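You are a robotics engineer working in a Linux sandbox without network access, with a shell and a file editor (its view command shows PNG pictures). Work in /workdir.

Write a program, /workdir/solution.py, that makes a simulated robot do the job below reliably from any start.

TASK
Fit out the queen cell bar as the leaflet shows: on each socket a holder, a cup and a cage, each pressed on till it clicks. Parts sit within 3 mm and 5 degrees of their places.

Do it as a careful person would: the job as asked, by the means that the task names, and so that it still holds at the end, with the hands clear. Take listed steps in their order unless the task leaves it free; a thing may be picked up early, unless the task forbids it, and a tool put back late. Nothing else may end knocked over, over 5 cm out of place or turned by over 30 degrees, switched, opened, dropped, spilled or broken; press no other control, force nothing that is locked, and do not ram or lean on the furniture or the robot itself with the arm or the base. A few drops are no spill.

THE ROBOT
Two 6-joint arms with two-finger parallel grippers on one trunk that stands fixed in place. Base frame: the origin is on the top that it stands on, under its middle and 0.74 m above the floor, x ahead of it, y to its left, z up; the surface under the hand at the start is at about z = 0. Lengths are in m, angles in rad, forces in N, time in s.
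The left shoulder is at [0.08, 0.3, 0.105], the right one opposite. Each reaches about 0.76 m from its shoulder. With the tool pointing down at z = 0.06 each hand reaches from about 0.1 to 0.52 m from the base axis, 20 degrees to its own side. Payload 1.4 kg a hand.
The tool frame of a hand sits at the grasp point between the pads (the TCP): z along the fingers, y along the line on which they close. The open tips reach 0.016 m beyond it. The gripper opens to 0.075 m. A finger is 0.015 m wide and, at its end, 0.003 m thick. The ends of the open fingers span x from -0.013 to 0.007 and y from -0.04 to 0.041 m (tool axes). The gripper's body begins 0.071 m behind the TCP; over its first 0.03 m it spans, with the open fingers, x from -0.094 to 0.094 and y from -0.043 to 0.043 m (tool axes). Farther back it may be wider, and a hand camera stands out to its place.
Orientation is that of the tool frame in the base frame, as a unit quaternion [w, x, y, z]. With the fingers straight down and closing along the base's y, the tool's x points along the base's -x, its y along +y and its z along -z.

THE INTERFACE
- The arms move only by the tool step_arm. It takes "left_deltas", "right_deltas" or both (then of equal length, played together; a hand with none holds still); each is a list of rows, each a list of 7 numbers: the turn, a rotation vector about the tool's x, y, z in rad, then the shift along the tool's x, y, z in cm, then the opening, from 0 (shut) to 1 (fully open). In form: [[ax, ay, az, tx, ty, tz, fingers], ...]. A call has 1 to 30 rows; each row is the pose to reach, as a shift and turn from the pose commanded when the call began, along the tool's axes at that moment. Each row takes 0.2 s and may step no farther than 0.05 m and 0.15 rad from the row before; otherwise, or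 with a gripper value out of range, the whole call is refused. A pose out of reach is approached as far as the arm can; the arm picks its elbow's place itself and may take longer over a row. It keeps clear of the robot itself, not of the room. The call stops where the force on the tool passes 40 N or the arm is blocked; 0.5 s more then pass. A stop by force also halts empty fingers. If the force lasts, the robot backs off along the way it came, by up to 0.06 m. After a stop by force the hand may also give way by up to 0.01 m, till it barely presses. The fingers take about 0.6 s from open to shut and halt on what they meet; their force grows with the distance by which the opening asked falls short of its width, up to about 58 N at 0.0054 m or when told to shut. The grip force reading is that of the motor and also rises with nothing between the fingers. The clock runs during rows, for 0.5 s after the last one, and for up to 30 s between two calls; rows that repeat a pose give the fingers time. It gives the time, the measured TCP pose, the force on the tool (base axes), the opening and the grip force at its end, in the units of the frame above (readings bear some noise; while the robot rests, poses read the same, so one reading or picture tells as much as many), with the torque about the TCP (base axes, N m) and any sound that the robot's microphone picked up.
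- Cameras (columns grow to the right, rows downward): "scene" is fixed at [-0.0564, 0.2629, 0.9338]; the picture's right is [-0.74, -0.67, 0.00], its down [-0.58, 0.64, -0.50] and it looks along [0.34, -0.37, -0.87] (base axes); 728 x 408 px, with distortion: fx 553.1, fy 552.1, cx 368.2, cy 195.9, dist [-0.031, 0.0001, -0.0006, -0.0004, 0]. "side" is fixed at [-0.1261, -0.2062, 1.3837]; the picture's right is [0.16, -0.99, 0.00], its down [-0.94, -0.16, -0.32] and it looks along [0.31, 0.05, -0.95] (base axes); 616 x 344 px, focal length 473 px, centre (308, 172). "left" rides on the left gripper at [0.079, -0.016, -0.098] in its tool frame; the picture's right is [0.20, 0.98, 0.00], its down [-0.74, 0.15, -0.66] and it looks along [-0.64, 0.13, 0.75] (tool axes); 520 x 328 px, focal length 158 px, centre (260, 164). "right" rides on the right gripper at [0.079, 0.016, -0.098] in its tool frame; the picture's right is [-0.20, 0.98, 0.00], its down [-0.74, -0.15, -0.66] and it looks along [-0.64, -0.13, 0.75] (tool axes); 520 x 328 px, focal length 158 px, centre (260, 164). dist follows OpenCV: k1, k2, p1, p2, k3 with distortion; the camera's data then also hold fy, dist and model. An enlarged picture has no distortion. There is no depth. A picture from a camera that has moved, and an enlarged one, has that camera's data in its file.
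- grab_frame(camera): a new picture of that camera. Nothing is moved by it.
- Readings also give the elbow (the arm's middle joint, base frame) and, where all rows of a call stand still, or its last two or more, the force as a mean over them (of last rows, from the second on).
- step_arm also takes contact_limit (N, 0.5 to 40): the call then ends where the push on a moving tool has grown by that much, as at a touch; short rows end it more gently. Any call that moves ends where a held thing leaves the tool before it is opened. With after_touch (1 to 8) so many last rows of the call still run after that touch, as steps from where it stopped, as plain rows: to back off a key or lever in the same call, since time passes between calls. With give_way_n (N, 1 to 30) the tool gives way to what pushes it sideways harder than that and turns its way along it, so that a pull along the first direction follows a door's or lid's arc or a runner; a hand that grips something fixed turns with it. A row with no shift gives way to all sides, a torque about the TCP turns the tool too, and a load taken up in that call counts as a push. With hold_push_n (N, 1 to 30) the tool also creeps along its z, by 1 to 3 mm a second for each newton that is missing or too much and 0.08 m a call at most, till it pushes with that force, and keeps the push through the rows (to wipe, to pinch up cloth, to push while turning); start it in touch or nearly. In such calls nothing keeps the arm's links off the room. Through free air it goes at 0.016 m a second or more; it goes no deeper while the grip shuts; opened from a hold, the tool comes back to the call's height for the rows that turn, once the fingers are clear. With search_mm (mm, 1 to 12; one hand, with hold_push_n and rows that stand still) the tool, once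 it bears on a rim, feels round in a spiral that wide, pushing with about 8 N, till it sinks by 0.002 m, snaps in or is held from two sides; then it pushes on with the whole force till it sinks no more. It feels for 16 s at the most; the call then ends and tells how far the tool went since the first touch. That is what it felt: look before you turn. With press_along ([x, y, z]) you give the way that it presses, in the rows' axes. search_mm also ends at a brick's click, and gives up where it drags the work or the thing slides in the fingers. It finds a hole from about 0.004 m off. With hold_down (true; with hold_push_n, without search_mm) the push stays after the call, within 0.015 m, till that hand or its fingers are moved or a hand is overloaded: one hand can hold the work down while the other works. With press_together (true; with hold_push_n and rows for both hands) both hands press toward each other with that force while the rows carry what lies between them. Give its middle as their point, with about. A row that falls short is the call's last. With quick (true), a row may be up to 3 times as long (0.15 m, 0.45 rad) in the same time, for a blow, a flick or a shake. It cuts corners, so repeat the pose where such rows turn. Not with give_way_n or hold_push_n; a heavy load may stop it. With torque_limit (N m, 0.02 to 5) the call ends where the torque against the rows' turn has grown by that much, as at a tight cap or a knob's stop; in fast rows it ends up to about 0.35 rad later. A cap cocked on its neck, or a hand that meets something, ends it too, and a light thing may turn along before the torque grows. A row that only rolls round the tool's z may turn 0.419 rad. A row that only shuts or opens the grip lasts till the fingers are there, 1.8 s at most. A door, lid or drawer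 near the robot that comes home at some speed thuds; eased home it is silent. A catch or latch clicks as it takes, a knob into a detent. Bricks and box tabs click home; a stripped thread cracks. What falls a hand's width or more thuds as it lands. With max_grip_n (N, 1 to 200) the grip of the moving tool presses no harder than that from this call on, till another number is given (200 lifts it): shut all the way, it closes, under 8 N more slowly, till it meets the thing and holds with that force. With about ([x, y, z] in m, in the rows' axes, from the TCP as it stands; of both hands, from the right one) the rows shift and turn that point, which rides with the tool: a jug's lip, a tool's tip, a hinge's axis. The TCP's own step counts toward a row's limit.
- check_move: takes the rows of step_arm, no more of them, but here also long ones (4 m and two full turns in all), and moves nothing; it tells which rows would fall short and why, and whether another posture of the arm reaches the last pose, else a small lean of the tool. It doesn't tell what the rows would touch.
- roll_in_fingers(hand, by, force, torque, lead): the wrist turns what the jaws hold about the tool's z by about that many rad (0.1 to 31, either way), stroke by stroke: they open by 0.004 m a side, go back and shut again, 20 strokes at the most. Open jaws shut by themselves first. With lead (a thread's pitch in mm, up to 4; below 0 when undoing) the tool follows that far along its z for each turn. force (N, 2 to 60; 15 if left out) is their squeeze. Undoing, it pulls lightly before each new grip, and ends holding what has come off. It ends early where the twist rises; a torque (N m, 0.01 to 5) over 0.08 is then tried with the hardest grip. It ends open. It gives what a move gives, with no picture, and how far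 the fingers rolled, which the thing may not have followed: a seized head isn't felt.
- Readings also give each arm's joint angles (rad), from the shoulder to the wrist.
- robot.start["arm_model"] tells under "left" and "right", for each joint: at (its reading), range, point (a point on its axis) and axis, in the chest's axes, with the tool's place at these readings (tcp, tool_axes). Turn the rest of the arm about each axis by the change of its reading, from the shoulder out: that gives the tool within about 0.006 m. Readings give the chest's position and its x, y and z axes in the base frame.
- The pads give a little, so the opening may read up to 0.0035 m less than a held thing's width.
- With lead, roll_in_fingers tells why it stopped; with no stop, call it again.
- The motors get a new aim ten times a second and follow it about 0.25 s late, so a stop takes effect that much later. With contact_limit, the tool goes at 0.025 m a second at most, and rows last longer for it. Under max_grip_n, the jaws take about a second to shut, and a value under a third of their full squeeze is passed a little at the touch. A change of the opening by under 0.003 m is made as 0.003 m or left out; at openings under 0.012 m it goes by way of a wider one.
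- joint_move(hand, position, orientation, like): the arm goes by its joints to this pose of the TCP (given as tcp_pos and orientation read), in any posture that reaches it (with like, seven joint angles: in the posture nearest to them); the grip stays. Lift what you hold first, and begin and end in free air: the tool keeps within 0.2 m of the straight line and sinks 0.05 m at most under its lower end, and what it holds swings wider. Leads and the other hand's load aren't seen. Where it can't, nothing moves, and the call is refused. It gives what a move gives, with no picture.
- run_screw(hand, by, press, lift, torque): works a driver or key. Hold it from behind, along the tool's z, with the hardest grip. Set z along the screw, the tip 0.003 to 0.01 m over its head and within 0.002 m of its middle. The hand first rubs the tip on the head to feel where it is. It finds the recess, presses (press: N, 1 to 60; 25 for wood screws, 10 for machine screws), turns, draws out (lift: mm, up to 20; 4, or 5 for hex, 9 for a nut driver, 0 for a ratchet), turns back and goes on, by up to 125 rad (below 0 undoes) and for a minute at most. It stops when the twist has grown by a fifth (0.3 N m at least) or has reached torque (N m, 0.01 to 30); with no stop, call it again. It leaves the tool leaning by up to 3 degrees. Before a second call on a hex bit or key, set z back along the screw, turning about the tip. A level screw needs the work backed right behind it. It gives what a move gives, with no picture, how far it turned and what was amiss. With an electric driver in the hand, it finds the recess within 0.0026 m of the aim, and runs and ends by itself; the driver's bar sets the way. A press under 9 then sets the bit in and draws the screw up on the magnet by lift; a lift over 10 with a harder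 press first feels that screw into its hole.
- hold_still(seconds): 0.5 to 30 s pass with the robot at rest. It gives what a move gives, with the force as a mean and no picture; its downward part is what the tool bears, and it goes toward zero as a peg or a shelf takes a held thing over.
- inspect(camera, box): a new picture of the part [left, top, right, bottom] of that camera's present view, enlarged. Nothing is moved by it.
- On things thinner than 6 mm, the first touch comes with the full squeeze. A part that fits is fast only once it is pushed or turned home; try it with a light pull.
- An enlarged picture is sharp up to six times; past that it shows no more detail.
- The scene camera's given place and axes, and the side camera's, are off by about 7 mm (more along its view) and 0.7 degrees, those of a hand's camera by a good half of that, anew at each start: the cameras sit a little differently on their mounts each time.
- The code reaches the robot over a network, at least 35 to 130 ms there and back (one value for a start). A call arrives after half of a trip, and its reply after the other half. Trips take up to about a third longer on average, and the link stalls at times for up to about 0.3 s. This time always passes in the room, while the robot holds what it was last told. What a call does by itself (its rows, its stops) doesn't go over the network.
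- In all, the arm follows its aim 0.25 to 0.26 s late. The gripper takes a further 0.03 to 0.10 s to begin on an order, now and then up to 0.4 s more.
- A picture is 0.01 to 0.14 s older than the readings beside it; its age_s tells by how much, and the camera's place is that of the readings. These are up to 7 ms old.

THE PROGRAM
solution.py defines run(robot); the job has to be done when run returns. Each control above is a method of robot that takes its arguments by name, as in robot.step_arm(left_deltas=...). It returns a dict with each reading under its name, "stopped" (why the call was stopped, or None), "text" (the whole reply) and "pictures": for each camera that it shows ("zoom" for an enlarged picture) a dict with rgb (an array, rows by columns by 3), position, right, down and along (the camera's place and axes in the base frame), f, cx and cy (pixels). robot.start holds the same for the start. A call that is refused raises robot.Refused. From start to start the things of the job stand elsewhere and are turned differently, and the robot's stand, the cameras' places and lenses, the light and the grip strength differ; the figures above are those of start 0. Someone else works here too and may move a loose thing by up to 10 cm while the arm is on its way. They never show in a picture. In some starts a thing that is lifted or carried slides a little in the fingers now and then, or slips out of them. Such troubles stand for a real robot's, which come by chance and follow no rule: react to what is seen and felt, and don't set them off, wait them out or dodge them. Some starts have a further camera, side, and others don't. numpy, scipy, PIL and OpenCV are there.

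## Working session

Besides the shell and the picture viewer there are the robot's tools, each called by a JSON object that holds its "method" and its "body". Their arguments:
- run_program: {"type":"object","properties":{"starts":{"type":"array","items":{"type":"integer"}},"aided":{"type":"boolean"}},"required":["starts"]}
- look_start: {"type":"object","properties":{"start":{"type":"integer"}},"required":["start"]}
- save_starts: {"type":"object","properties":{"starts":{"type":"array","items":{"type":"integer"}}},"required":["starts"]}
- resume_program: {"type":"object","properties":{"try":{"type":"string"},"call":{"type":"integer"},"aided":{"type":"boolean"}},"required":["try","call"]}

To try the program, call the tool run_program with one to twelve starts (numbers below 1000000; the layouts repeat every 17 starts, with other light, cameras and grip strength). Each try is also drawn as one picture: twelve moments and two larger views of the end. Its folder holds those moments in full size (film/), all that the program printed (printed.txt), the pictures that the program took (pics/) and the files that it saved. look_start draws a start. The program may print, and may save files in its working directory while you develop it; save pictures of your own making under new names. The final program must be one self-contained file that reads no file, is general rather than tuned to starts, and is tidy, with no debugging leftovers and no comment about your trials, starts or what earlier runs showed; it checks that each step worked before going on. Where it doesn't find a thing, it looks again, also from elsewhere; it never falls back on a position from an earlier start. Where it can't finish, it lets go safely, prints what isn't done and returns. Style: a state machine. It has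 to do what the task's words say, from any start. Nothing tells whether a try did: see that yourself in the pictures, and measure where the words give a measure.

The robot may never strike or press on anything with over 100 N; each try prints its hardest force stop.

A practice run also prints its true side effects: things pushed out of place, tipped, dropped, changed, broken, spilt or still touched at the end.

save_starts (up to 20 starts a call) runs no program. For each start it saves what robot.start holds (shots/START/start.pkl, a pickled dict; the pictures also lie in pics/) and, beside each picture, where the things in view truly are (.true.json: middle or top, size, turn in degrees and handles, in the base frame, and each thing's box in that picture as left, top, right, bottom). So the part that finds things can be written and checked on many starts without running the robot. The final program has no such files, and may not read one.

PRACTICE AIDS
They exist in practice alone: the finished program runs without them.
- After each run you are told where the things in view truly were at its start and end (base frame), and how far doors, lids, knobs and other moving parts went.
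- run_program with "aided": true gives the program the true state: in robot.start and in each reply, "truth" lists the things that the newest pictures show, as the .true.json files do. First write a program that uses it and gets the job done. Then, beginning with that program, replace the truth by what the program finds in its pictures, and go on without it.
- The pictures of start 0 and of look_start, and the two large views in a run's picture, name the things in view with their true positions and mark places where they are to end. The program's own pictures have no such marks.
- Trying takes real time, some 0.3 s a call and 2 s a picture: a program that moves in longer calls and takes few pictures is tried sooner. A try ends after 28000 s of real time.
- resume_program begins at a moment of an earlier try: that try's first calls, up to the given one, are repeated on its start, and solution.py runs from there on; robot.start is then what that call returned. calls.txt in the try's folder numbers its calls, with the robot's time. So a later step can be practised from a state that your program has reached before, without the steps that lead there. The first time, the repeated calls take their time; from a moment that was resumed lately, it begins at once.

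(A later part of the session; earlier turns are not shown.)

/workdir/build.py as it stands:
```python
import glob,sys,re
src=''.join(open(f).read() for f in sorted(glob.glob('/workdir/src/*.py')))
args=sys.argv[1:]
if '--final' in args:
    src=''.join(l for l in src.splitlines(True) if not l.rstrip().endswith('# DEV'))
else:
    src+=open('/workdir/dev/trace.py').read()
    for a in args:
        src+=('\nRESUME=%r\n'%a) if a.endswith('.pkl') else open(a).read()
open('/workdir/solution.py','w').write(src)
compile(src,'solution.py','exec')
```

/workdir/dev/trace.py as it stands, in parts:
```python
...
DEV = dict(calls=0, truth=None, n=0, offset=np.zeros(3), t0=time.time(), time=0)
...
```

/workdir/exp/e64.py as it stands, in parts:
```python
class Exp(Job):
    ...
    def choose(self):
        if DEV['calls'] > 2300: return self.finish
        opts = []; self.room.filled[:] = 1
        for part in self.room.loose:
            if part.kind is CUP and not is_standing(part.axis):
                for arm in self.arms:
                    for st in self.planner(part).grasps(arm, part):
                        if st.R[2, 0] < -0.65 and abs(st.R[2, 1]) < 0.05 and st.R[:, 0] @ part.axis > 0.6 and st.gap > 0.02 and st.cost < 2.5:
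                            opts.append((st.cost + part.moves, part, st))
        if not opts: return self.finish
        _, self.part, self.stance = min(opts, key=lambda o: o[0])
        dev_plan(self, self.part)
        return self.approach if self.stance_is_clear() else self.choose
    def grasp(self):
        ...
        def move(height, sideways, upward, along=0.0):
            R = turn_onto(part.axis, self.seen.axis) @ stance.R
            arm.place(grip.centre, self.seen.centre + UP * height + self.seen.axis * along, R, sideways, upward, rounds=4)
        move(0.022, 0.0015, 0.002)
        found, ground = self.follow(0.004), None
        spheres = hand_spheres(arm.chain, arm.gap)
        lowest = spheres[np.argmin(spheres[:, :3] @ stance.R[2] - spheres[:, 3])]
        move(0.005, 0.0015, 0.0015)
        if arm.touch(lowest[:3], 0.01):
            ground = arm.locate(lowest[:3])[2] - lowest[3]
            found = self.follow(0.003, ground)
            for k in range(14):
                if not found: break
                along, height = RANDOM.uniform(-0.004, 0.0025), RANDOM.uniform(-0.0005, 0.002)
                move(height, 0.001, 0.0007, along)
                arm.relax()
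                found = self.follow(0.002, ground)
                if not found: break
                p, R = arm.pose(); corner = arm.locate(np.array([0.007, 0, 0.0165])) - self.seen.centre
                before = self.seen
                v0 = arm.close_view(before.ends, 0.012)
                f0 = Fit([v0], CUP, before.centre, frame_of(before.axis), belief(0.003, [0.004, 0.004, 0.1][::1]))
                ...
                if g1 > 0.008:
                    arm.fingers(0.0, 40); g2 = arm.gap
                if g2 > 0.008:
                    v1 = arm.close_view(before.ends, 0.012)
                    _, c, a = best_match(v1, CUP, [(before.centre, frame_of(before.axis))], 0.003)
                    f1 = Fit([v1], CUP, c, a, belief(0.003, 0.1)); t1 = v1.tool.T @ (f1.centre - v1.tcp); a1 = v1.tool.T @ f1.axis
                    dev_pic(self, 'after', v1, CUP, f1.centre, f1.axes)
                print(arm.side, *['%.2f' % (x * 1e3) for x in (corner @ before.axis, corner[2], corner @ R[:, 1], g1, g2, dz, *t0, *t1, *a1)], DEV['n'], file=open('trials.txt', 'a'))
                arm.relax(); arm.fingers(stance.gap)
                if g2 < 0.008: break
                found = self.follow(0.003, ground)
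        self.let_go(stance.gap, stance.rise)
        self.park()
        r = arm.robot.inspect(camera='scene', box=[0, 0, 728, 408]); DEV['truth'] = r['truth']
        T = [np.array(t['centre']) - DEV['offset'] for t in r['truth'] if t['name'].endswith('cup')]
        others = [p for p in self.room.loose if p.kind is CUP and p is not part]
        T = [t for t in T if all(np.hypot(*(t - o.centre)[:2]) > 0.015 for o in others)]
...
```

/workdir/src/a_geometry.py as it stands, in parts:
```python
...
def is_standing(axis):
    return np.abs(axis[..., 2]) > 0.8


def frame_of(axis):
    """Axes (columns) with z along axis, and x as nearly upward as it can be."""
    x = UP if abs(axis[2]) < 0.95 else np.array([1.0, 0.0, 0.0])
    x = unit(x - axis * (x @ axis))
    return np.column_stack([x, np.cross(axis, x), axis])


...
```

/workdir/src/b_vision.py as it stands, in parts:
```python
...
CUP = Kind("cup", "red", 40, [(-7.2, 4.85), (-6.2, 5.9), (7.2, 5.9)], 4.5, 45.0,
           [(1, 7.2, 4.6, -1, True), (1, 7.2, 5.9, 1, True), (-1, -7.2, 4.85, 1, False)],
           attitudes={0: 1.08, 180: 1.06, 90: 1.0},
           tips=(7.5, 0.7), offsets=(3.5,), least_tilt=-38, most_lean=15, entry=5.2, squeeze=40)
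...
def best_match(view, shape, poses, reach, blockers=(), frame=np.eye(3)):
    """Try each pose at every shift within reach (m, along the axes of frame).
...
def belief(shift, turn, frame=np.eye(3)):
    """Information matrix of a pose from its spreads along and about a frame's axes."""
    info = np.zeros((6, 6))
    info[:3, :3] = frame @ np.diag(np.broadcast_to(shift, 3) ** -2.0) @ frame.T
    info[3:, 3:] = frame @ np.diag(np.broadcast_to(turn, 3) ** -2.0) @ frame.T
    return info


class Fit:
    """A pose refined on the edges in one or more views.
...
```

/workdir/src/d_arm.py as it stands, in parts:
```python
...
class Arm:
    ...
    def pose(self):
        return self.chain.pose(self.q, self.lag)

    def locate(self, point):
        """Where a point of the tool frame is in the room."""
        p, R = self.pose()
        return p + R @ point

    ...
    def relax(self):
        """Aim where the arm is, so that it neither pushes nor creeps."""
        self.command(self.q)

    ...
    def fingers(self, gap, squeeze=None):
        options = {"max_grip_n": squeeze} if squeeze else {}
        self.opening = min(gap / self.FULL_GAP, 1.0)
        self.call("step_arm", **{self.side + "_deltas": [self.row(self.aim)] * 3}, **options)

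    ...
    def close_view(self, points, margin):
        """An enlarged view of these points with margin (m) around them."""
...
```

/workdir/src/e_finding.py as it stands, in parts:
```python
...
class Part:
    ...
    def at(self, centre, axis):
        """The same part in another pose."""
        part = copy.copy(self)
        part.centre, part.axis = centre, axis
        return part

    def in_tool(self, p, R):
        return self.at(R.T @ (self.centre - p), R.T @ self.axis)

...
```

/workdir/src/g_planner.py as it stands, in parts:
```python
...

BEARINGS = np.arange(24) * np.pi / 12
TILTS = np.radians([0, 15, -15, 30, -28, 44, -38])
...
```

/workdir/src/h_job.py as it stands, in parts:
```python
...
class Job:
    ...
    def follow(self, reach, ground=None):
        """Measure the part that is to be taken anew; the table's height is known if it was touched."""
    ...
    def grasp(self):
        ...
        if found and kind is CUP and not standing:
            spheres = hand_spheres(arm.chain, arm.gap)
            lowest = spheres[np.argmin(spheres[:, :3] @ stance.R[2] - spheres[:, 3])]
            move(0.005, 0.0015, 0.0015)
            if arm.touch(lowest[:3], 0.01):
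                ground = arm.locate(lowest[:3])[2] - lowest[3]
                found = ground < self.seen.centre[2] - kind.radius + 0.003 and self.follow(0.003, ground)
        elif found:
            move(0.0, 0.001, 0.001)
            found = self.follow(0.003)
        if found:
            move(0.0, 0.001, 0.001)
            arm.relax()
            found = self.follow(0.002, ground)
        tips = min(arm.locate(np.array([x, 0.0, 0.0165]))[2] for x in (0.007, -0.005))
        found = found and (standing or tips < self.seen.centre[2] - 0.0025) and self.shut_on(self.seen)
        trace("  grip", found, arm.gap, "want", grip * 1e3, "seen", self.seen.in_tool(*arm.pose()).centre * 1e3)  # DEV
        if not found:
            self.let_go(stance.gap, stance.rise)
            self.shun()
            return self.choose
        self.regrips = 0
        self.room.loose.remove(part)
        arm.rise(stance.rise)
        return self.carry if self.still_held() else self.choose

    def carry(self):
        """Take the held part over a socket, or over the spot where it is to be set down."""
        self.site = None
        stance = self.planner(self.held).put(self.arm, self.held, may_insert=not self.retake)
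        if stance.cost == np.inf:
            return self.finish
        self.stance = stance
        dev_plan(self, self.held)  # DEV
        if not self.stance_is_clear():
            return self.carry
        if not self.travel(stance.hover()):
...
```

```bash
cd /workdir && cat runs/029_start{1,7}/trials.txt | awk '{print $1,"along",$2,"z",$3,"y",$4,"gap",$5,$6,"dz",$7,"| t0",$8,$9,$10,"t1",$11,$12,$13,"ax",$14/1000,$15/1000,$16/1000,$17}'; grep -h "PLAN\|recover\|stopped\|UNSEEN" runs/029_start{1,7}/log.txt | cut -c1-200
```

```text
left along 3.48 z -5.38 y -1.72 gap 10.80 10.60 dz 0.01 | t0 0.09 1.93 15.84 t1 -8.33 0.74 23.20 ax 0.66741 -0.07447 -0.74096 5
left along 7.38 z -5.08 y 0.09 gap 0.00 0.00 dz 0.66 | t0 -2.70 0.14 18.96 t1 -0.00 0.00 0.00 ax 0 0 0 7
right along 3.32 z -3.26 y -1.30 gap 11.00 10.80 dz 0.12 | t0 2.04 1.23 16.93 t1 2.22 0.59 16.59 ax 0.70651 -0.0236 -0.70731 12
right along 3.93 z -3.54 y -0.87 gap 11.00 10.80 dz -0.10 | t0 1.54 0.84 16.97 t1 0.27 -0.11 18.36 ax 0.68186 0.05645 -0.7293 15
right along 2.80 z -4.82 y -0.53 gap 11.00 10.80 dz 0.30 | t0 1.19 0.41 15.67 t1 2.00 0.53 13.94 ax 0.70112 0.00128 -0.71304 18
right along 1.60 z -3.93 y 0.12 gap 10.80 10.60 dz 0.55 | t0 2.69 -0.23 15.45 t1 2.58 0.47 14.14 ax 0.69863 -0.00694 -0.71545 21
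right along 4.23 z -5.45 y -0.64 gap 11.00 10.60 dz 0.79 | t0 -0.15 0.57 16.04 t1 -1.15 0.53 15.78 ax 0.70117 0.0189 -0.71274 24
right along 2.23 z -5.57 y -0.57 gap 11.00 10.60 dz 0.67 | t0 1.08 0.46 14.69 t1 1.56 0.43 13.62 ax 0.71826 0.00825 -0.69572 27
right along 4.51 z -4.38 y 0.10 gap 11.60 10.80 dz 0.69 | t0 0.28 -0.22 17.22 t1 -0.33 0.48 16.53 ax 0.7023 -0.01801 -0.71165 30
right along 3.05 z -5.76 y -0.34 gap 10.80 10.60 dz 0.81 | t0 0.31 0.21 15.18 t1 0.58 0.47 14.09 ax 0.70893 -0.00258 -0.70527 33
right along 4.22 z -4.71 y 0.19 gap 11.60 10.80 dz 0.71 | t0 0.40 -0.26 16.46 t1 -1.32 0.43 16.45 ax 0.71842 -0.01979 -0.69533 36
right along 3.40 z -3.92 y -0.03 gap 11.00 10.60 dz 0.78 | t0 1.10 -0.16 17.07 t1 0.48 0.57 16.34 ax 0.7121 -0.02529 -0.70163 39
right along 6.29 z -4.73 y -0.50 gap 10.80 10.60 dz 0.72 | t0 -1.35 0.38 18.20 t1 -2.27 0.08 19.50 ax 0.70966 0.03274 -0.70378 42
right along 5.50 z -5.65 y -0.97 gap 11.60 10.80 dz 0.85 | t0 -1.34 0.87 16.88 t1 -1.61 0.44 15.46 ax 0.71348 0.04604 -0.69917 45
right along 4.62 z -6.10 y -0.85 gap 11.60 10.80 dz 1.28 | t0 -1.10 0.73 16.10 t1 -3.60 -0.02 16.48 ax 0.69793 0.04464 -0.71477 48
right along 3.96 z -5.96 y -0.08 gap 11.00 10.60 dz 0.99 | t0 -0.29 0.00 15.44 t1 -0.52 0.61 15.18 ax 0.7091 -0.00848 -0.70506 51
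right along 3.09 z -5.08 y -0.77 gap 11.60 10.80 dz 0.38 | t0 0.85 0.67 15.64 t1 0.85 0.41 14.32 ax 0.69601 0.03303 -0.71727 59
right along 4.45 z -5.71 y 0.08 gap 11.00 10.60 dz 0.29 | t0 -0.53 -0.18 16.11 t1 -2.66 0.20 17.13 ax 0.71094 0.00618 -0.70323 62
right along 5.92 z -6.05 y 0.17 gap 11.60 10.80 dz 0.00 | t0 -1.76 -0.24 16.78 t1 -1.65 0.19 16.68 ax 0.70582 0.05683 -0.70611 65
right along 6.70 z -5.08 y -2.08 gap 10.80 10.60 dz 0.77 | t0 -1.89 1.97 18.39 t1 -1.40 0.64 16.21 ax 0.69882 0.02019 -0.71501 68
right along 5.98 z -5.24 y 0.32 gap 0.00 0.00 dz 0.69 | t0 -2.10 -0.60 18.49 t1 -0.00 -0.00 0.00 ax 0 0 0 70
left along 6.24 z -5.94 y 0.94 gap 11.10 10.70 dz -0.12 | t0 -1.76 -0.92 17.20 t1 -8.91 0.47 26.11 ax 0.66319 0.00623 -0.74843 5
left along 6.54 z -4.99 y 0.85 gap 0.00 0.00 dz 0.84 | t0 -1.57 -0.76 18.49 t1 -0.00 -0.00 0.00 ax 0 0 0 7
left along 5.33 z -4.75 y 0.36 gap 10.70 10.40 dz 0.80 | t0 -0.93 -0.18 17.96 t1 -0.30 -1.25 15.72 ax 0.68493 0.05234 -0.72673 15
left along 1.58 z -6.48 y 0.16 gap 0.00 0.00 dz 0.43 | t0 -0.36 0.09 15.16 t1 -0.00 0.00 0.00 ax 0 0 0 17
left along 5.44 z -6.23 y 0.44 gap 11.50 10.70 dz 0.75 | t0 -1.65 -0.37 16.44 t1 -1.21 -0.59 15.64 ax 0.69064 -0.01146 -0.72311 23
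left along 5.59 z -5.77 y 1.80 gap 11.50 10.70 dz 0.68 | t0 -1.53 -1.72 17.04 t1 -7.02 0.29 21.73 ax 0.65385 -0.06562 -0.75377 26
left along 2.42 z -6.29 y 1.01 gap 11.50 10.70 dz 0.72 | t0 0.17 -0.87 14.72 t1 0.87 -0.54 13.81 ax 0.69465 -0.0101 -0.71928 29
left along 3.00 z -4.19 y 0.02 gap 11.50 10.70 dz 0.29 | t0 1.30 0.10 16.57 t1 1.54 -0.79 15.99 ax 0.67955 0.02906 -0.73305 32
left along 5.79 z -6.29 y 0.07 gap 10.70 10.70 dz 0.27 | t0 -1.98 0.03 16.66 t1 -1.49 -0.53 16.35 ax 0.69933 -0.00989 -0.71473 35
left along 5.76 z -4.61 y 0.70 gap 10.70 10.40 dz 0.29 | t0 -1.62 -0.47 19.00 t1 -0.77 -0.63 17.81 ax 0.69826 0.00499 -0.71583 38
left along 4.01 z -5.93 y -0.24 gap 11.50 10.70 dz 0.94 | t0 -0.81 0.37 16.20 t1 -1.69 -0.80 14.70 ax 0.68202 -0.00751 -0.7313 41
left along 0.41 z -3.01 y -0.47 gap 11.10 10.70 dz 0.79 | t0 3.88 0.62 15.70 t1 3.87 -0.19 13.00 ax 0.73796 0.04291 -0.67348 44
left along 0.69 z -5.25 y 1.53 gap 11.10 10.70 dz 0.77 | t0 2.33 -1.46 13.95 t1 1.91 -0.30 11.70 ax 0.75088 0.0388 -0.6593 47
left along 4.18 z -4.09 y -0.91 gap 11.50 10.70 dz 0.24 | t0 0.58 1.03 17.24 t1 -0.25 -0.61 17.41 ax 0.7129 0.01687 -0.70106 50
left along 6.24 z -5.74 y 0.56 gap 11.10 10.70 dz 0.70 | t0 -2.07 -0.46 17.45 t1 -2.16 -0.35 17.66 ax 0.72373 -0.01871 -0.68983 53
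left along 2.56 z -4.69 y 0.19 gap 10.70 10.40 dz 0.84 | t0 1.50 -0.12 15.47 t1 0.28 -0.57 16.94 ax 0.70193 -0.00649 -0.71221 56
left along 3.00 z -4.96 y 0.79 gap 11.50 10.70 dz 1.32 | t0 0.65 -0.63 16.13 t1 0.75 -0.46 15.54 ax 0.70318 -0.01682 -0.71081 59
left along 2.18 z -4.09 y -0.48 gap 11.50 10.70 dz 0.88 | t0 2.04 0.57 15.93 t1 -0.99 -0.33 17.10 ax 0.69828 -0.00063 -0.71582 62
left along 5.86 z -6.21 y 1.01 gap 10.70 10.70 dz 0.03 | t0 -1.84 -0.99 16.58 t1 -1.46 -0.86 15.77 ax 0.68263 0.00423 -0.73076 68
left along 1.55 z -2.51 y 0.06 gap 10.70 10.70 dz 0.26 | t0 3.56 0.04 16.72 t1 0.70 -0.26 18.21 ax 0.69191 -0.00675 -0.72196 71
left along 5.72 z -5.61 y 0.13 gap 11.50 10.70 dz 0.50 | t0 -1.69 -0.00 17.48 t1 -7.66 0.40 22.49 ax 0.65429 -0.06802 -0.75318 74
left along 4.61 z -3.83 y 0.75 gap 10.70 10.70 dz 0.26 | t0 0.57 -0.65 17.59 t1 -0.09 -0.43 17.77 ax 0.67411 -0.01631 -0.73845 77
left along 4.57 z -3.71 y 0.69 gap 10.70 10.70 dz 1.08 | t0 0.55 -0.58 17.85 t1 0.81 -0.29 17.18 ax 0.70993 -0.04061 -0.7031 80
left along 1.86 z -4.23 y 1.35 gap 11.50 10.70 dz 0.55 | t0 2.10 -1.22 15.69 t1 1.89 -0.53 15.58 ax 0.68639 -0.00276 -0.72723 83
left along 5.96 z -4.83 y 0.45 gap 10.70 10.70 dz 0.08 | t0 -1.28 -0.33 18.04 t1 -1.35 -0.73 17.88 ax 0.71676 0.02674 -0.69681 86
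left along 0.99 z -2.70 y 0.73 gap 11.50 10.70 dz 0.53 | t0 3.75 -0.59 16.27 t1 3.41 -0.52 16.74 ax 0.70342 0.02111 -0.71046 89
left along 3.45 z -5.41 y -0.70 gap 11.50 10.70 dz 0.44 | t0 -0.18 0.89 16.32 t1 -1.68 -0.67 15.26 ax 0.68152 -0.02221 -0.73146 92
left along 3.09 z -3.49 y -0.08 gap 11.50 10.70 dz 0.61 | t0 1.61 0.23 17.27 t1 0.10 -0.94 17.55 ax 0.68766 0.08354 -0.72121 95
  PLAN cup [402.93  78.25   5.83] [-0.08  1.   -0.02] l p[402.  89.  17.] b94 t44 l0 g24 c0.8 sNone
  PLAN cup [ 419.84 -117.78    5.88] [ 0.23 -0.97  0.01] r p[ 422. -128.   17.] b283 t44 l0 g24 c0.8 sNone
  PLAN cup [530.76 111.86   5.95] [-0.44 -0.9   0.02] r p[526. 102.  18.] b244 t44 l0 g24 c0.8 sNone
  PLAN cup [398.73  62.09   5.83] [-0.08  1.   -0.02] l p[398.  73.  17.] b94 t44 l0 g24 c0.8 sNone
  PLAN cup [ 415.73 -110.91    5.88] [ 0.23 -0.97  0.01] r p[ 418. -121.   17.] b283 t44 l0 g24 c0.8 sNone
  PLAN cup [ 412.73 -102.91    5.88] [ 0.23 -0.97  0.01] r p[ 415. -113.   17.] b283 t44 l0 g24 c0.8 sNone
  PLAN cup [343.88 533.49   6.01] [ 0.03 -1.    0.03] l p[344. 523.  18.] b272 t44 l0 g24 c0.8 sNone
  PLAN cup [268.78 551.7    5.93] [-0.61 -0.8   0.01] l p[262. 543.  17.] b233 t44 l0 g24 c0.8 sNone
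  PLAN cup [304.62 100.52   6.12] [0.52 0.85 0.04] l p[310. 110.  18.] b59 t44 l0 g24 c1.3 sNone
  PLAN cup [342.01 539.49   6.01] [ 0.03 -1.    0.03] l p[342. 529.  18.] b272 t44 l0 g24 c0.8 sNone
  PLAN cup [347.5  536.55   5.99] [-0.24 -0.97  0.01] l p[345. 526.  18.] b256 t44 l0 g24 c0.8 sNone
  PLAN cup [334.01 561.49   5.99] [-0.24 -0.97  0.01] l p[331. 551.  18.] b256 t44 l0 g24 c0.8 sNone
  PLAN cup [339.97 559.36   6.  ] [-0.74 -0.67  0.02] l p[332. 552.  18.] b222 t44 l0 g24 c0.8 sNone
  PLAN cup [342.01 561.49   6.  ] [-0.74 -0.67  0.02] l p[334. 554.  18.] b222 t44 l0 g24 c0.8 sNone
  * step_arm  stopped in row 3 (left hand): the held thing left the tool; the commanded pose is now the measured one [-0.6, -0.6, 0.7]
[recover] call 765 t 674 cpu 42 mem 258 filled [1 1 1 1 1]
END [1 1 1 1 1] {'survey': 1, 'choose': 9, 'approach': 8, 'grasp': 4, 'recover': 1, 'finish': 1} calls 775 real 380
```

```bash
cd /workdir && python3 - <<'E'
s=open('exp/e64.py').read()
a=s.index("                along, height =");b=s.index("                arm.relax(); arm.fingers(stance.gap)")
s=s[:a]+'''                move(0.0, 0.001, 0.001)
                arm.relax()
                found = self.follow(0.002, ground)
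                if not found: break
                p, R = arm.pose(); corner = arm.locate(np.array([0.007, 0, 0.0165])) - self.seen.centre
                before = self.seen; t0 = before.in_tool(p, R)
                Exp.trials += 1; m = Exp.trials % 6
                def slide():
                    if arm.gap < 0.008: return -0.099
                    v1 = arm.close_view(before.ends, 0.016)
                    _, c, a = best_match(v1, CUP, [(before.centre + before.axis * d, frame_of(before.axis)) for d in (0, -0.004, -0.008)], 0.002)
                    f1 = Fit([v1], CUP, c, a, belief([0.0005, 0.002, 0.004], 0.05, a)); t1 = v1.tool.T @ (f1.centre - v1.tcp)
                    return (t1 - t0.centre) @ t0.axis
                try:
                    if m == 0: arm.fingers(0.0, 6)
                    if m == 1: arm.fingers(0.0, 40)
                    if m == 2: arm.fingers(0.0, 20)
                    if m == 3: arm.fingers(0.0145, 200); arm.fingers(0.0, 40)
                    if m == 4: arm.fingers(0.0145, 200); arm.fingers(0.0, 6)
                    if m == 5: arm.fingers(0.0145, 200); arm.fingers(0.009, 200)
                    g1 = arm.gap; s1 = slide(); s2 = s1
                    if g1 > 0.008 and m not in (1, 3):
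                        arm.fingers(0.0, 40); s2 = slide()
                    g2 = arm.gap
                except Interrupted:
                    g1 = g2 = 0; s1 = s2 = -0.098
                print(arm.side, m, *['%.2f' % (x * 1e3) for x in (corner @ before.axis, corner[2], corner @ R[:, 1], g1, g2, s1, s2)], DEV['n'], file=open('trials.txt', 'a'))
'''+s[b:]
s=s.replace("                found = self.follow(0.003, ground)\n        self.let_go","                self.seen = before.at(before.centre + before.axis * s2, before.axis)\n                found = self.follow(0.003, ground)\n        self.let_go")
s=s.replace("range(14)","range(24)").replace("st.cost < 2.5","st.cost < 5").replace("> 2300","> 2000")
s=s.replace("if not opts: return self.finish","if not opts: return self.search if self.visits['search'] < 4 else self.finish")
s=s.replace("CUP and not is_standing(part.axis):","CUP and not is_standing(part.axis):\n                if part.evidence < 0.02: part.axis = -part.axis")
open('exp/e65.py','w').write(s)
E
python3 build.py exp/e65.py
```

```text
(no output)
```

{"method": "run_program", "body": {"starts": [1,7,9], "aided": true}}

```text
start 1: the program ran to its end; ended at 1782 s after 2110 calls; force stops 0; side effects: none; picture: runs/030_start1/film.png
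truly, at the start (base frame, m): cup holder middle [0.233, 0.193, 0.008], turned 73.0 degrees; queen cell cup middle [0.394, 0.077, 0.006], turned -86.0 degrees; cell cage middle [0.284, -0.376, 0.012], turned -176.0 degrees; cup holder middle [0.285, 0.069, 0.008], turned -167.0 degrees; queen cell cup middle [0.523, 0.11, 0.006], turned -114.0 degrees; cell cage middle [0.325, -0.029, 0.012], turned -27.0 degrees; cup holder middle [0.317, -0.156, 0.008], turned -135.0 degrees; queen cell cup middle [0.41, -0.119, 0.006], turned 104.0 degrees; cell cage middle [0.417, -0.4, 0.012], turned 41.0 degrees; cup holder middle [0.346, 0.067, 0.008], turned -73.0 degrees; queen cell cup middle [0.275, -0.175, 0.006], turned -142.0 degrees; cell cage middle [0.286, -0.296, 0.033], turned -75.0 degrees; cup holder middle [0.454, -0.12, 0.008], turned 99.0 degrees; queen cell cup middle [0.397, -0.169, 0.006], turned 179.0 degrees; cell cage middle [0.284, -0.242, 0.011], turned -167.0 degrees; leaflet middle [0.601, -0.235, 0.133], turned -96.0 degrees
truly, at the end (base frame, m): cup holder middle [0.233, 0.193, 0.008], turned 73.0 degrees; queen cell cup middle [0.398, 0.051, 0.006], turned -140.0 degrees; cell cage middle [0.284, -0.376, 0.012], turned -176.0 degrees; cup holder middle [0.285, 0.069, 0.008], turned -167.0 degrees; queen cell cup middle [0.512, 0.107, 0.006], turned -156.0 degrees; cell cage middle [0.325, -0.029, 0.012], turned -27.0 degrees; cup holder middle [0.317, -0.156, 0.008], turned -135.0 degrees; queen cell cup middle [0.422, -0.092, 0.006], turned 113.0 degrees; cell cage middle [0.417, -0.4, 0.012], turned 41.0 degrees; cup holder middle [0.346, 0.067, 0.008], turned -73.0 degrees; queen cell cup middle [0.275, -0.175, 0.006], turned -142.0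 degrees; cell cage middle [0.286, -0.296, 0.033], turned -75.0 degrees; cup holder middle [0.454, -0.12, 0.008], turned 99.0 degrees; queen cell cup middle [0.397, -0.169, 0.006], turned 179.0 degrees; cell cage middle [0.284, -0.242, 0.011], turned -167.0 degrees; cell bar middle [0.235, -0.18, 0.024], turned -90.0 degrees
Not done: no cup on sockets [1, 2, 3, 4, 5].
Not done: no cage on sockets [1, 2, 3, 4, 5].
END [1 1 1 1 1] {'survey': 1, 'choose': 16, 'approach': 15, 'grasp': 9, 'finish': 1}

start 7: the program ran to its end; ended at 1822 s after 2122 calls; force stops 0; side effects: none; picture: runs/030_start7/film.png
truly, at the start (base frame, m): cup holder middle [0.405, 0.297, 0.008], turned 111.0 degrees; queen cell cup middle [0.431, 0.208, 0.006], turned 27.0 degrees; cell cage middle [0.14, 0.043, 0.012], turned 57.0 degrees; cup holder middle [0.459, 0.375, 0.008], turned -51.0 degrees; queen cell cup middle [0.339, 0.537, 0.006], turned 94.0 degrees; cell cage middle [0.357, 0.17, 0.012], turned -173.0 degrees; cup holder middle [0.46, 0.458, 0.008], turned -165.0 degrees; queen cell cup middle [0.289, 0.167, 0.006], turned -176.0 degrees; cell cage middle [0.284, -0.001, 0.011], turned 166.0 degrees; cup holder middle [0.45, 0.54, 0.008], turned 21.0 degrees; queen cell cup middle [0.263, 0.552, 0.006], turned -127.0 degrees; cell cage middle [0.136, -0.147, 0.012], turned -125.0 degrees; cup holder middle [0.336, 0.259, 0.008], turned -122.0 degrees; queen cell cup middle [0.303, 0.104, 0.006], turned 57.0 degrees; cell cage middle [0.398, -0.222, 0.012], turned 108.0 degrees; cell bar middle [0.235, 0.17, 0.024], turned -90.0 degrees
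truly, at the end (base frame, m): cup holder middle [0.405, 0.297, 0.008], turned 111.0 degrees; queen cell cup middle [0.431, 0.208, 0.006], turned 27.0 degrees; cell cage middle [0.14, 0.043, 0.012], turned 57.0 degrees; cup holder middle [0.459, 0.375, 0.008], turned -51.0 degrees; queen cell cup middle [0.332, 0.635, 0.006], turned 142.0 degrees; cell cage middle [0.357, 0.17, 0.012], turned -173.0 degrees; cup holder middle [0.46, 0.458, 0.008], turned -165.0 degrees; queen cell cup middle [0.289, 0.167, 0.006], turned -176.0 degrees; cell cage middle [0.284, -0.001, 0.011], turned 166.0 degrees; cup holder middle [0.45, 0.54, 0.008], turned 21.0 degrees; queen cell cup middle [0.263, 0.552, 0.006], turned -127.0 degrees; cell cage middle [0.136, -0.147, 0.012], turned -125.0 degrees; cup holder middle [0.336, 0.259, 0.008], turned -122.0 degrees; queen cell cup middle [0.303, 0.104, 0.006], turned 57.0 degrees; cell cage middle [0.398, -0.222, 0.012], turned 108.0 degrees; cell bar middle [0.235, 0.17, 0.024], turned -90.0 degrees
Not done: no cup on sockets [1, 2, 3, 4, 5].
Not done: no cage on sockets [1, 2, 3, 4, 5].
END [1 1 1 1 1] {'survey': 1, 'choose': 13, 'approach': 11, 'search': 1, 'grasp': 6, 'finish': 1}

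start 9: the program ran to its end; ended at 1876 s after 2018 calls; force stops 1, the hardest at 40 N; side effects: none; picture: runs/030_start9/film.png
truly, at the start (base frame, m): cup holder middle [0.334, -0.079, 0.008], turned -80.0 degrees; queen cell cup middle [0.18, 0.191, 0.006], turned -173.0 degrees; cell cage middle [0.285, -0.242, 0.011], turned 166.0 degrees; cup holder middle [0.436, -0.033, 0.008], turned 59.0 degrees; queen cell cup middle [0.157, -0.028, 0.006], turned -114.0 degrees; cell cage middle [0.441, -0.189, 0.012], turned -14.0 degrees; cup holder middle [0.293, -0.131, 0.008], turned 67.0 degrees; queen cell cup middle [0.224, 0.12, 0.006], turned -59.0 degrees; cell cage middle [0.227, -0.379, 0.012], turned 150.0 degrees; cup holder middle [0.366, 0.11, 0.008], turned 123.0 degrees; queen cell cup middle [0.308, 0.27, 0.006], turned -93.0 degrees; cell cage middle [0.447, -0.405, 0.012], turned 141.0 degrees; cup holder middle [0.413, -0.283, 0.008], turned -152.0 degrees; queen cell cup middle [0.359, -0.132, 0.006], turned 107.0 degrees; cell cage middle [0.236, -0.526, 0.012], turned 148.0 degrees; cell bar middle [0.235, -0.13, 0.024], turned -90.0 degrees
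truly, at the end (base frame, m): cup holder middle [0.334, -0.079, 0.008], turned -80.0 degrees; cell cage middle [0.285, -0.242, 0.011], turned 166.0 degrees; cup holder middle [0.436, -0.033, 0.008], turned 59.0 degrees; queen cell cup middle [0.171, -0.033, 0.006], turned -147.0 degrees; cell cage middle [0.441, -0.189, 0.012], turned -14.0 degrees; cup holder middle [0.293, -0.131, 0.008], turned 67.0 degrees; queen cell cup middle [0.224, 0.12, 0.006], turned -59.0 degrees; cell cage middle [0.227, -0.379, 0.012], turned 150.0 degrees; cup holder middle [0.366, 0.11, 0.008], turned 123.0 degrees; queen cell cup middle [0.569, 0.44, 0.006], turned -132.0 degrees; cell cage middle [0.447, -0.405, 0.012], turned 141.0 degrees; cup holder middle [0.413, -0.283, 0.008], turned -152.0 degrees; queen cell cup middle [0.359, -0.132, 0.006], turned 107.0 degrees; cell cage middle [0.236, -0.526, 0.012], turned 148.0 degrees; cell bar middle [0.235, -0.13, 0.024], turned -90.0 degrees; leaflet middle [0.6, -0.128, 0.133], turned -93.0 degrees
Not done: no cup on sockets [1, 2, 3, 4, 5].
Not done: no cage on sockets [1, 2, 3, 4, 5].
END [1 1 1 1 1] {'survey': 1, 'choose': 21, 'approach': 19, 'grasp': 15, 'recover': 1, 'finish': 1}
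```

```bash
cd /workdir && cat > dev/t60.py <<'E'
import numpy as np,glob,sys
np.set_printoptions(precision=1,suppress=True,linewidth=220)
for f in sorted(glob.glob('/workdir/runs/%s_start*/trials.txt'%sys.argv[1])):
    R=np.array([[float(x) for x in l.split()[1:]] for l in open(f)])
    print(f)
    for m in np.unique(R[:,0]):
        r=R[R[:,0]==m]
        print(int(m),'s1',r[:,6],'\n  s2-s1',r[:,7]-r[:,6],'gap',np.median(r[:,4]),np.median(r[:,5]))
E
python3 dev/t60.py 030; grep -h -B4 "stopped" runs/030_start9/log.txt | cut -c1-200
```

```text
/workdir/runs/030_start1/trials.txt
0 s1 [-13.  -11.2  -8.4  -9.6  -4.5   0.7  -8.9  -7.1   2.3  -2.4  -6.5   4.5  -0.7 -15.   -1.7  -1.3  -9.2] 
  s2-s1 [ 0.   0.1 -0.9 -0.2  0.1 -2.4  0.7 13.7 -6.9  0.1 -0.2 -0.1 -1.8 12.7  0.6 -0.8  0.2] gap 11.0 10.8
1 s1 [ -9.2  -0.  -13.1 -11.1 -11.7 -13.1  -3.2 -99.  -12.9 -12.6  -1.1  -1.5 -14.8 -13.7 -15.2 -19.2 -14.3  -6.4] 
  s2-s1 [0. 0. 0. 0. 0. 0. 0. 0. 0. 0. 0. 0. 0. 0. 0. 0. 0. 0.] gap 10.8 10.8
2 s1 [ -0.9 -12.9 -11.7 -11.4  -8.5  -8.5 -99.  -13.6  -7.6  -0.4  -6.7  -3.9  -0.9   0.   -1.1  -0.   -5.9   0.6] 
  s2-s1 [ 1.  -0.2  0.6  0.1 -1.6 -0.2  0.   0.1 -0.2  0.5 -0.2 -2.6  0.1  0.3  0.1  0.4  0.   0.1] gap 11.0 10.8
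3 s1 [-13.7  -1.1 -13.7  -7.6  -6.2  -9.4 -14.9  -6.6  -7.1 -14.7  -2.5 -14.1  -0.8  -2.7  -9.7 -17.3 -12.7 -99. ] 
  s2-s1 [0. 0. 0. 0. 0. 0. 0. 0. 0. 0. 0. 0. 0. 0. 0. 0. 0. 0.] gap 10.8 10.8
4 s1 [ -1.7  -6.2 -10.9 -10.8  -6.3 -11.3 -14.5  -6.1 -11.8  -5.1  -4.1 -12.6  -2.4  -0.4  -1.8  -1.3  -5.3] 
  s2-s1 [  0.1  -0.2   0.2   0.    1.1  -0.3   1.6  -0.4   0.1   1.8   1.6   0.    1.1 -13.3   0.8   0.2  -0.1] gap 11.6 10.8
5 s1 [ -1.6  -7.3 -13.2 -12.1  -9.   -3.9  -8.2  -7.1 -11.   -9.7  -1.7 -14.  -13.9  -1.2 -10.6 -14.9  -5.4] 
  s2-s1 [-0.7  0.2 -0.8 -0.2  0.1 -0.5 -0.2  0.6 -0.6  2.7 -4.7  0.1 -0.4 -2.4 -0.9  0.   0.5] gap 11.0 10.8
/workdir/runs/030_start7/trials.txt
0 s1 [  2.7   0.3  -9.7  -9.9  -0.2  -9.1  -4.8 -99.    2.5  -2.1 -11.2   0.4   0.4 -11.6  -1.1   0.3  -2.6] 
  s2-s1 [-0.4  0.1 -1.1 -0.4  0.1 -0.4  6.4  0.  -0.2  0.7 -1.2  0.1 -1.6 -0.1 -0.7  0.2 -0.1] gap 11.1 10.7
1 s1 [-11.6 -11.2  -5.7  -9.4 -11.9 -13.2 -11.4  -9.  -12.7  -7.7  -0.2  -0.1 -11.7  -8.2   0.  -11.8 -12.  -12.9] 
  s2-s1 [0. 0. 0. 0. 0. 0. 0. 0. 0. 0. 0. 0. 0. 0. 0. 0. 0. 0.] gap 10.7 10.7
2 s1 [ -5.9 -10.1 -10.7   0.2  -7.   -0.5  -5.4  -4.2   0.8  -0.2 -10.8  -1.3   1.1  -0.5 -11.    1.1  -0.6  -0.4] 
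  s2-s1 [-0.3  3.9 -1.5  0.4 -1.3 -0.2  0.4  1.5 -0.1  1.2 -0.3 -0.6  0.2  0.  10.4  0.   0.4  1.4] gap 11.1 10.7
3 s1 [-99.  -11.1   0.3 -12.6 -11.8  -8.7   0.5  -4.4 -11.9 -99.    0.4   0.4  -9.8 -12.5 -10.   -5.8 -11.6 -11.3] 
  s2-s1 [0. 0. 0. 0. 0. 0. 0. 0. 0. 0. 0. 0. 0. 0. 0. 0. 0. 0.] gap 10.7 10.7
4 s1 [-11.3  -6.8  -6.1   4.9  -5.6  -4.  -10.   -8.4  -0.6  -1.3  -9.8  -8.9   1.1  -0.1  -0.9  -2.4  -0.4] 
  s2-s1 [  1.4  -1.1  -2.7  -0.5   1.2   4.6   1.4  -0.6   0.1  -1.1  -0.3  -1.1   0.3 -11.2  -0.6   0.4  -0.1] gap 11.5 10.7
5 s1 [-11.  -10.1  -0.1  -1.1  -6.    1.1 -13.3  -5.  -11.8 -11.8   0.4 -13.7 -11.8   0.9  -9.6  -9.6 -10.4] 
  s2-s1 [-0.1 -3.5 -1.   0.2 -2.   0.1  0.2  0.9  2.5 12.1  0.1  0.1 -0.   0.1 -0.3 -0.2 -0.1] gap 10.7 10.7
/workdir/runs/030_start9/trials.txt
0 s1 [ -6.3 -12.5  -5.5  -2.3  -5.1  -4.8  -8.6  -5.8 -11.2  -7.4  -1.6   0.3 -13.4 -99. ] 
  s2-s1 [-0.5 -0.4 -0.5 -0.1 -1.6  1.3  1.6  0.8 -1.   0.8 -0.6 -0.8 -0.   0. ] gap 11.2 10.9
1 s1 [-12.1  -6.8  -9.4  -3.9  -4.7  -5.   -1.9  -7.5  -9.7  -6.5  -4.5  -3.4  -1.7  -6.5] 
  s2-s1 [0. 0. 0. 0. 0. 0. 0. 0. 0. 0. 0. 0. 0. 0.] gap 10.9 10.9
2 s1 [ -5.8 -11.   -3.5  -4.1  -5.9 -11.3  -6.1  -4.6  -3.9  -6.7  -3.4  -5.5   0.1   1.2] 
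  s2-s1 [ 0.3  0.2 -0.4  0.1 -0.5  0.  -0.2 -0.9  1.7 -0.3  0.3  0.7 -0.1  0.6] gap 11.2 10.9
3 s1 [ -6.  -12.3  -6.5  -2.8  -4.8 -11.4  -5.5  -9.3  -6.5 -18.1  -6.2  -8.8  -4.8  -3.6] 
  s2-s1 [0. 0. 0. 0. 0. 0. 0. 0. 0. 0. 0. 0. 0. 0.] gap 10.9 10.9
4 s1 [ -6.5  -7.   -0.2  -2.1 -11.5  -5.1  -2.6  -5.5  -0.2 -13.3  -4.1  -5.3  -4.7  -5.1] 
  s2-s1 [ 1.9  1.1 -6.2 -1.4 -0.2 -0.1 -0.7  0.2  2.6  0.3 -1.6  1.5 -3.7 -0.5] gap 11.5 10.9
5 s1 [ -8.2  -5.2  -2.7  -0.8  -7.6  -7.4  -8.3  -3.9 -14.6 -11.6  -6.   -3.5  -6.9  -7. ] 
  s2-s1 [ 9.1 -1.3 -1.2 -1.2  0.2 -0.1  1.9 -1.4  0.   0.   2.2 -2.9  1.7 -0.3] gap 11.2 10.9
  touch [ 0.   -1.86 -5.34 -5.34 -5.39] [-6.6, 2.9, 16.0]
  follow #136 sup 0.85 n 85 [325.07 251.48   3.47] tool [-1.54  0.81 16.97] gamma 44.9 side -0.3 gap 24.0 TRUE-est [-5.68  0.75  2.53] tilt 90
  follow #137 sup 0.98 n 86 [324.95 252.79   3.5 ] tool [-1.13  0.74 16.59] gamma 45.2 side -0.0 gap 24.0 TRUE-est [-5.56 -0.56  2.5 ] tilt 90
  follow #138 sup 0.52 n 86 [333.41 249.08   3.31] tool [-7.56  1.58 23.24] gamma 44.9 side 0.3 gap 24.0 TRUE-est [-12.02   3.16   2.69] tilt 90
  * joint_move  stopped (left hand): the force on the tool passed its limit at 40 N (the readings are from after the stop); the commanded pose is now the measured one [-3.2, 1.7, 1.3]
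```

```bash
cd /workdir && cat > dev/t61.py <<'E'
import numpy as np,glob,sys,pickle
np.set_printoptions(precision=1,suppress=True,linewidth=220)
rows=[]
for f in sorted(glob.glob('/workdir/runs/%s_start*/trials.txt'%sys.argv[1])):
    run=f[:-11]
    def load(n):
        d=pickle.load(open(f'{run}/dbg/{n:04d}.pkl','rb'))
        T=np.array([t['centre'] for t in d['truth'] if t['name'].endswith('cup')])-d['offset']
        return d,T[np.argmin(np.linalg.norm(T-d['centre'],axis=1))]
    base=None
    for l in open(f):
        r=[float(x) for x in l.split()[1:]];n=int(r[-1])
        d,t=load(n);ax=d['axes'][:,2]
        k=n
        while load(k)[0]['tag']=='follow': k-=1
        d0,t0=load(k+1);base=t0-d0['centre']
        err=(t-d['centre']-base)@ax*1e3
        try: d1,t1=load(n+1)
        except: continue
        s=(t1-t)@ax*1e3 if r[5]>8 else -99
        rows.append((r[0],r[1]-err,r[2],r[3],s,err))
R=np.array(rows)
for m in np.unique(R[:,0]):
    r=R[R[:,0]==m];r=r[np.argsort(r[:,1])]
    print(int(m),' '.join('%.0f:%.0f'%(a,b) for a,b in r[:,[1,4]]))
E
python3 dev/t61.py 030
```

```text
0 -5:0 -4:-1 -3:0 -3:0 -3:1 -3:1 -3:1 -2:-0 -2:0 -2:1 -2:0 -2:0 -1:-0 -1:-1 -1:0 -0:1 -0:-0 0:0 0:-0 0:0 1:0 1:-1 1:-2 1:0 1:0 2:0 2:-0 2:0 3:0 3:-0 3:0 3:-1 3:-99 3:0 4:-1 5:-1 5:0 5:1 5:-0 6:0 6:-1 6:-1 6:0 7:0 7:0 9:0 10:1 10:-99
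1 -5:1 -5:0 -4:-0 -4:-0 -3:0 -3:-1 -2:0 -1:-0 -0:0 -0:0 -0:-0 0:-0 1:0 1:-1 1:0 2:1 2:-0 3:-0 3:-0 3:-0 3:1 3:-1 3:1 3:0 3:-99 4:-1 4:0 4:0 4:-2 5:0 5:-1 5:0 5:-1 5:0 5:-1 5:0 5:-1 5:0 5:1 6:-1 6:-1 6:-2 6:1 6:-1 6:-1 6:-0 7:0 7:-1 8:1 8:2
2 -5:-0 -4:0 -4:0 -4:-0 -3:-0 -2:-0 -2:-1 -2:1 -2:0 -2:0 -1:0 -1:0 -1:0 -1:0 -1:0 -1:-0 -0:-1 -0:-1 0:-0 1:0 1:0 1:0 1:1 1:-3 2:0 2:1 2:-0 2:0 2:-1 2:-5 2:-0 2:-1 3:1 3:-3 3:1 3:1 3:-3 3:-1 4:-2 4:0 5:0 5:-1 5:1 5:-1 5:0 5:-1 6:-0 7:-1 7:-0 9:-99
3 -3:-0 -2:0 -2:-0 -2:0 -1:1 -1:-0 -1:0 -1:1 -0:0 -0:-0 -0:-1 0:0 0:-0 1:-1 1:-5 1:0 2:1 2:0 2:0 2:0 2:0 2:0 2:-6 3:-0 3:0 3:0 3:0 3:0 4:0 4:0 4:-0 4:-1 4:0 4:-1 5:-0 5:-2 5:-3 5:0 5:0 5:0 6:0 6:1 6:2 6:-99 7:0 7:-1 8:-1 9:-0 9:-99
4 -4:0 -3:-1 -3:0 -3:-0 -3:-0 -2:0 -2:-1 -2:0 -2:-0 -1:-1 -1:0 -1:-0 -1:-0 -0:-1 -0:1 0:0 1:-3 1:0 1:1 1:0 1:-2 1:-1 1:-0 1:0 2:-1 2:-1 2:-0 2:0 2:-2 3:-0 3:-2 3:-0 3:-1 3:-1 3:-0 4:0 4:-1 4:-1 4:0 4:0 4:0 5:-1 5:-0 5:-1 5:-0 6:0 7:-1 7:0
5 -4:-1 -3:0 -3:0 -3:-1 -3:0 -3:0 -2:2 -2:0 -2:0 -1:1 -0:-1 -0:-0 -0:0 -0:0 0:-1 0:0 1:0 1:0 1:-1 1:0 1:-1 2:-0 2:1 3:0 3:-1 3:-0 3:-1 3:0 4:0 4:0 4:-1 4:-2 5:-1 5:-1 5:-1 5:-0 5:-1 5:-1 6:-2 6:-1 6:-1 6:-1 7:-4 7:0 7:0 8:0 8:-1 12:-99
```

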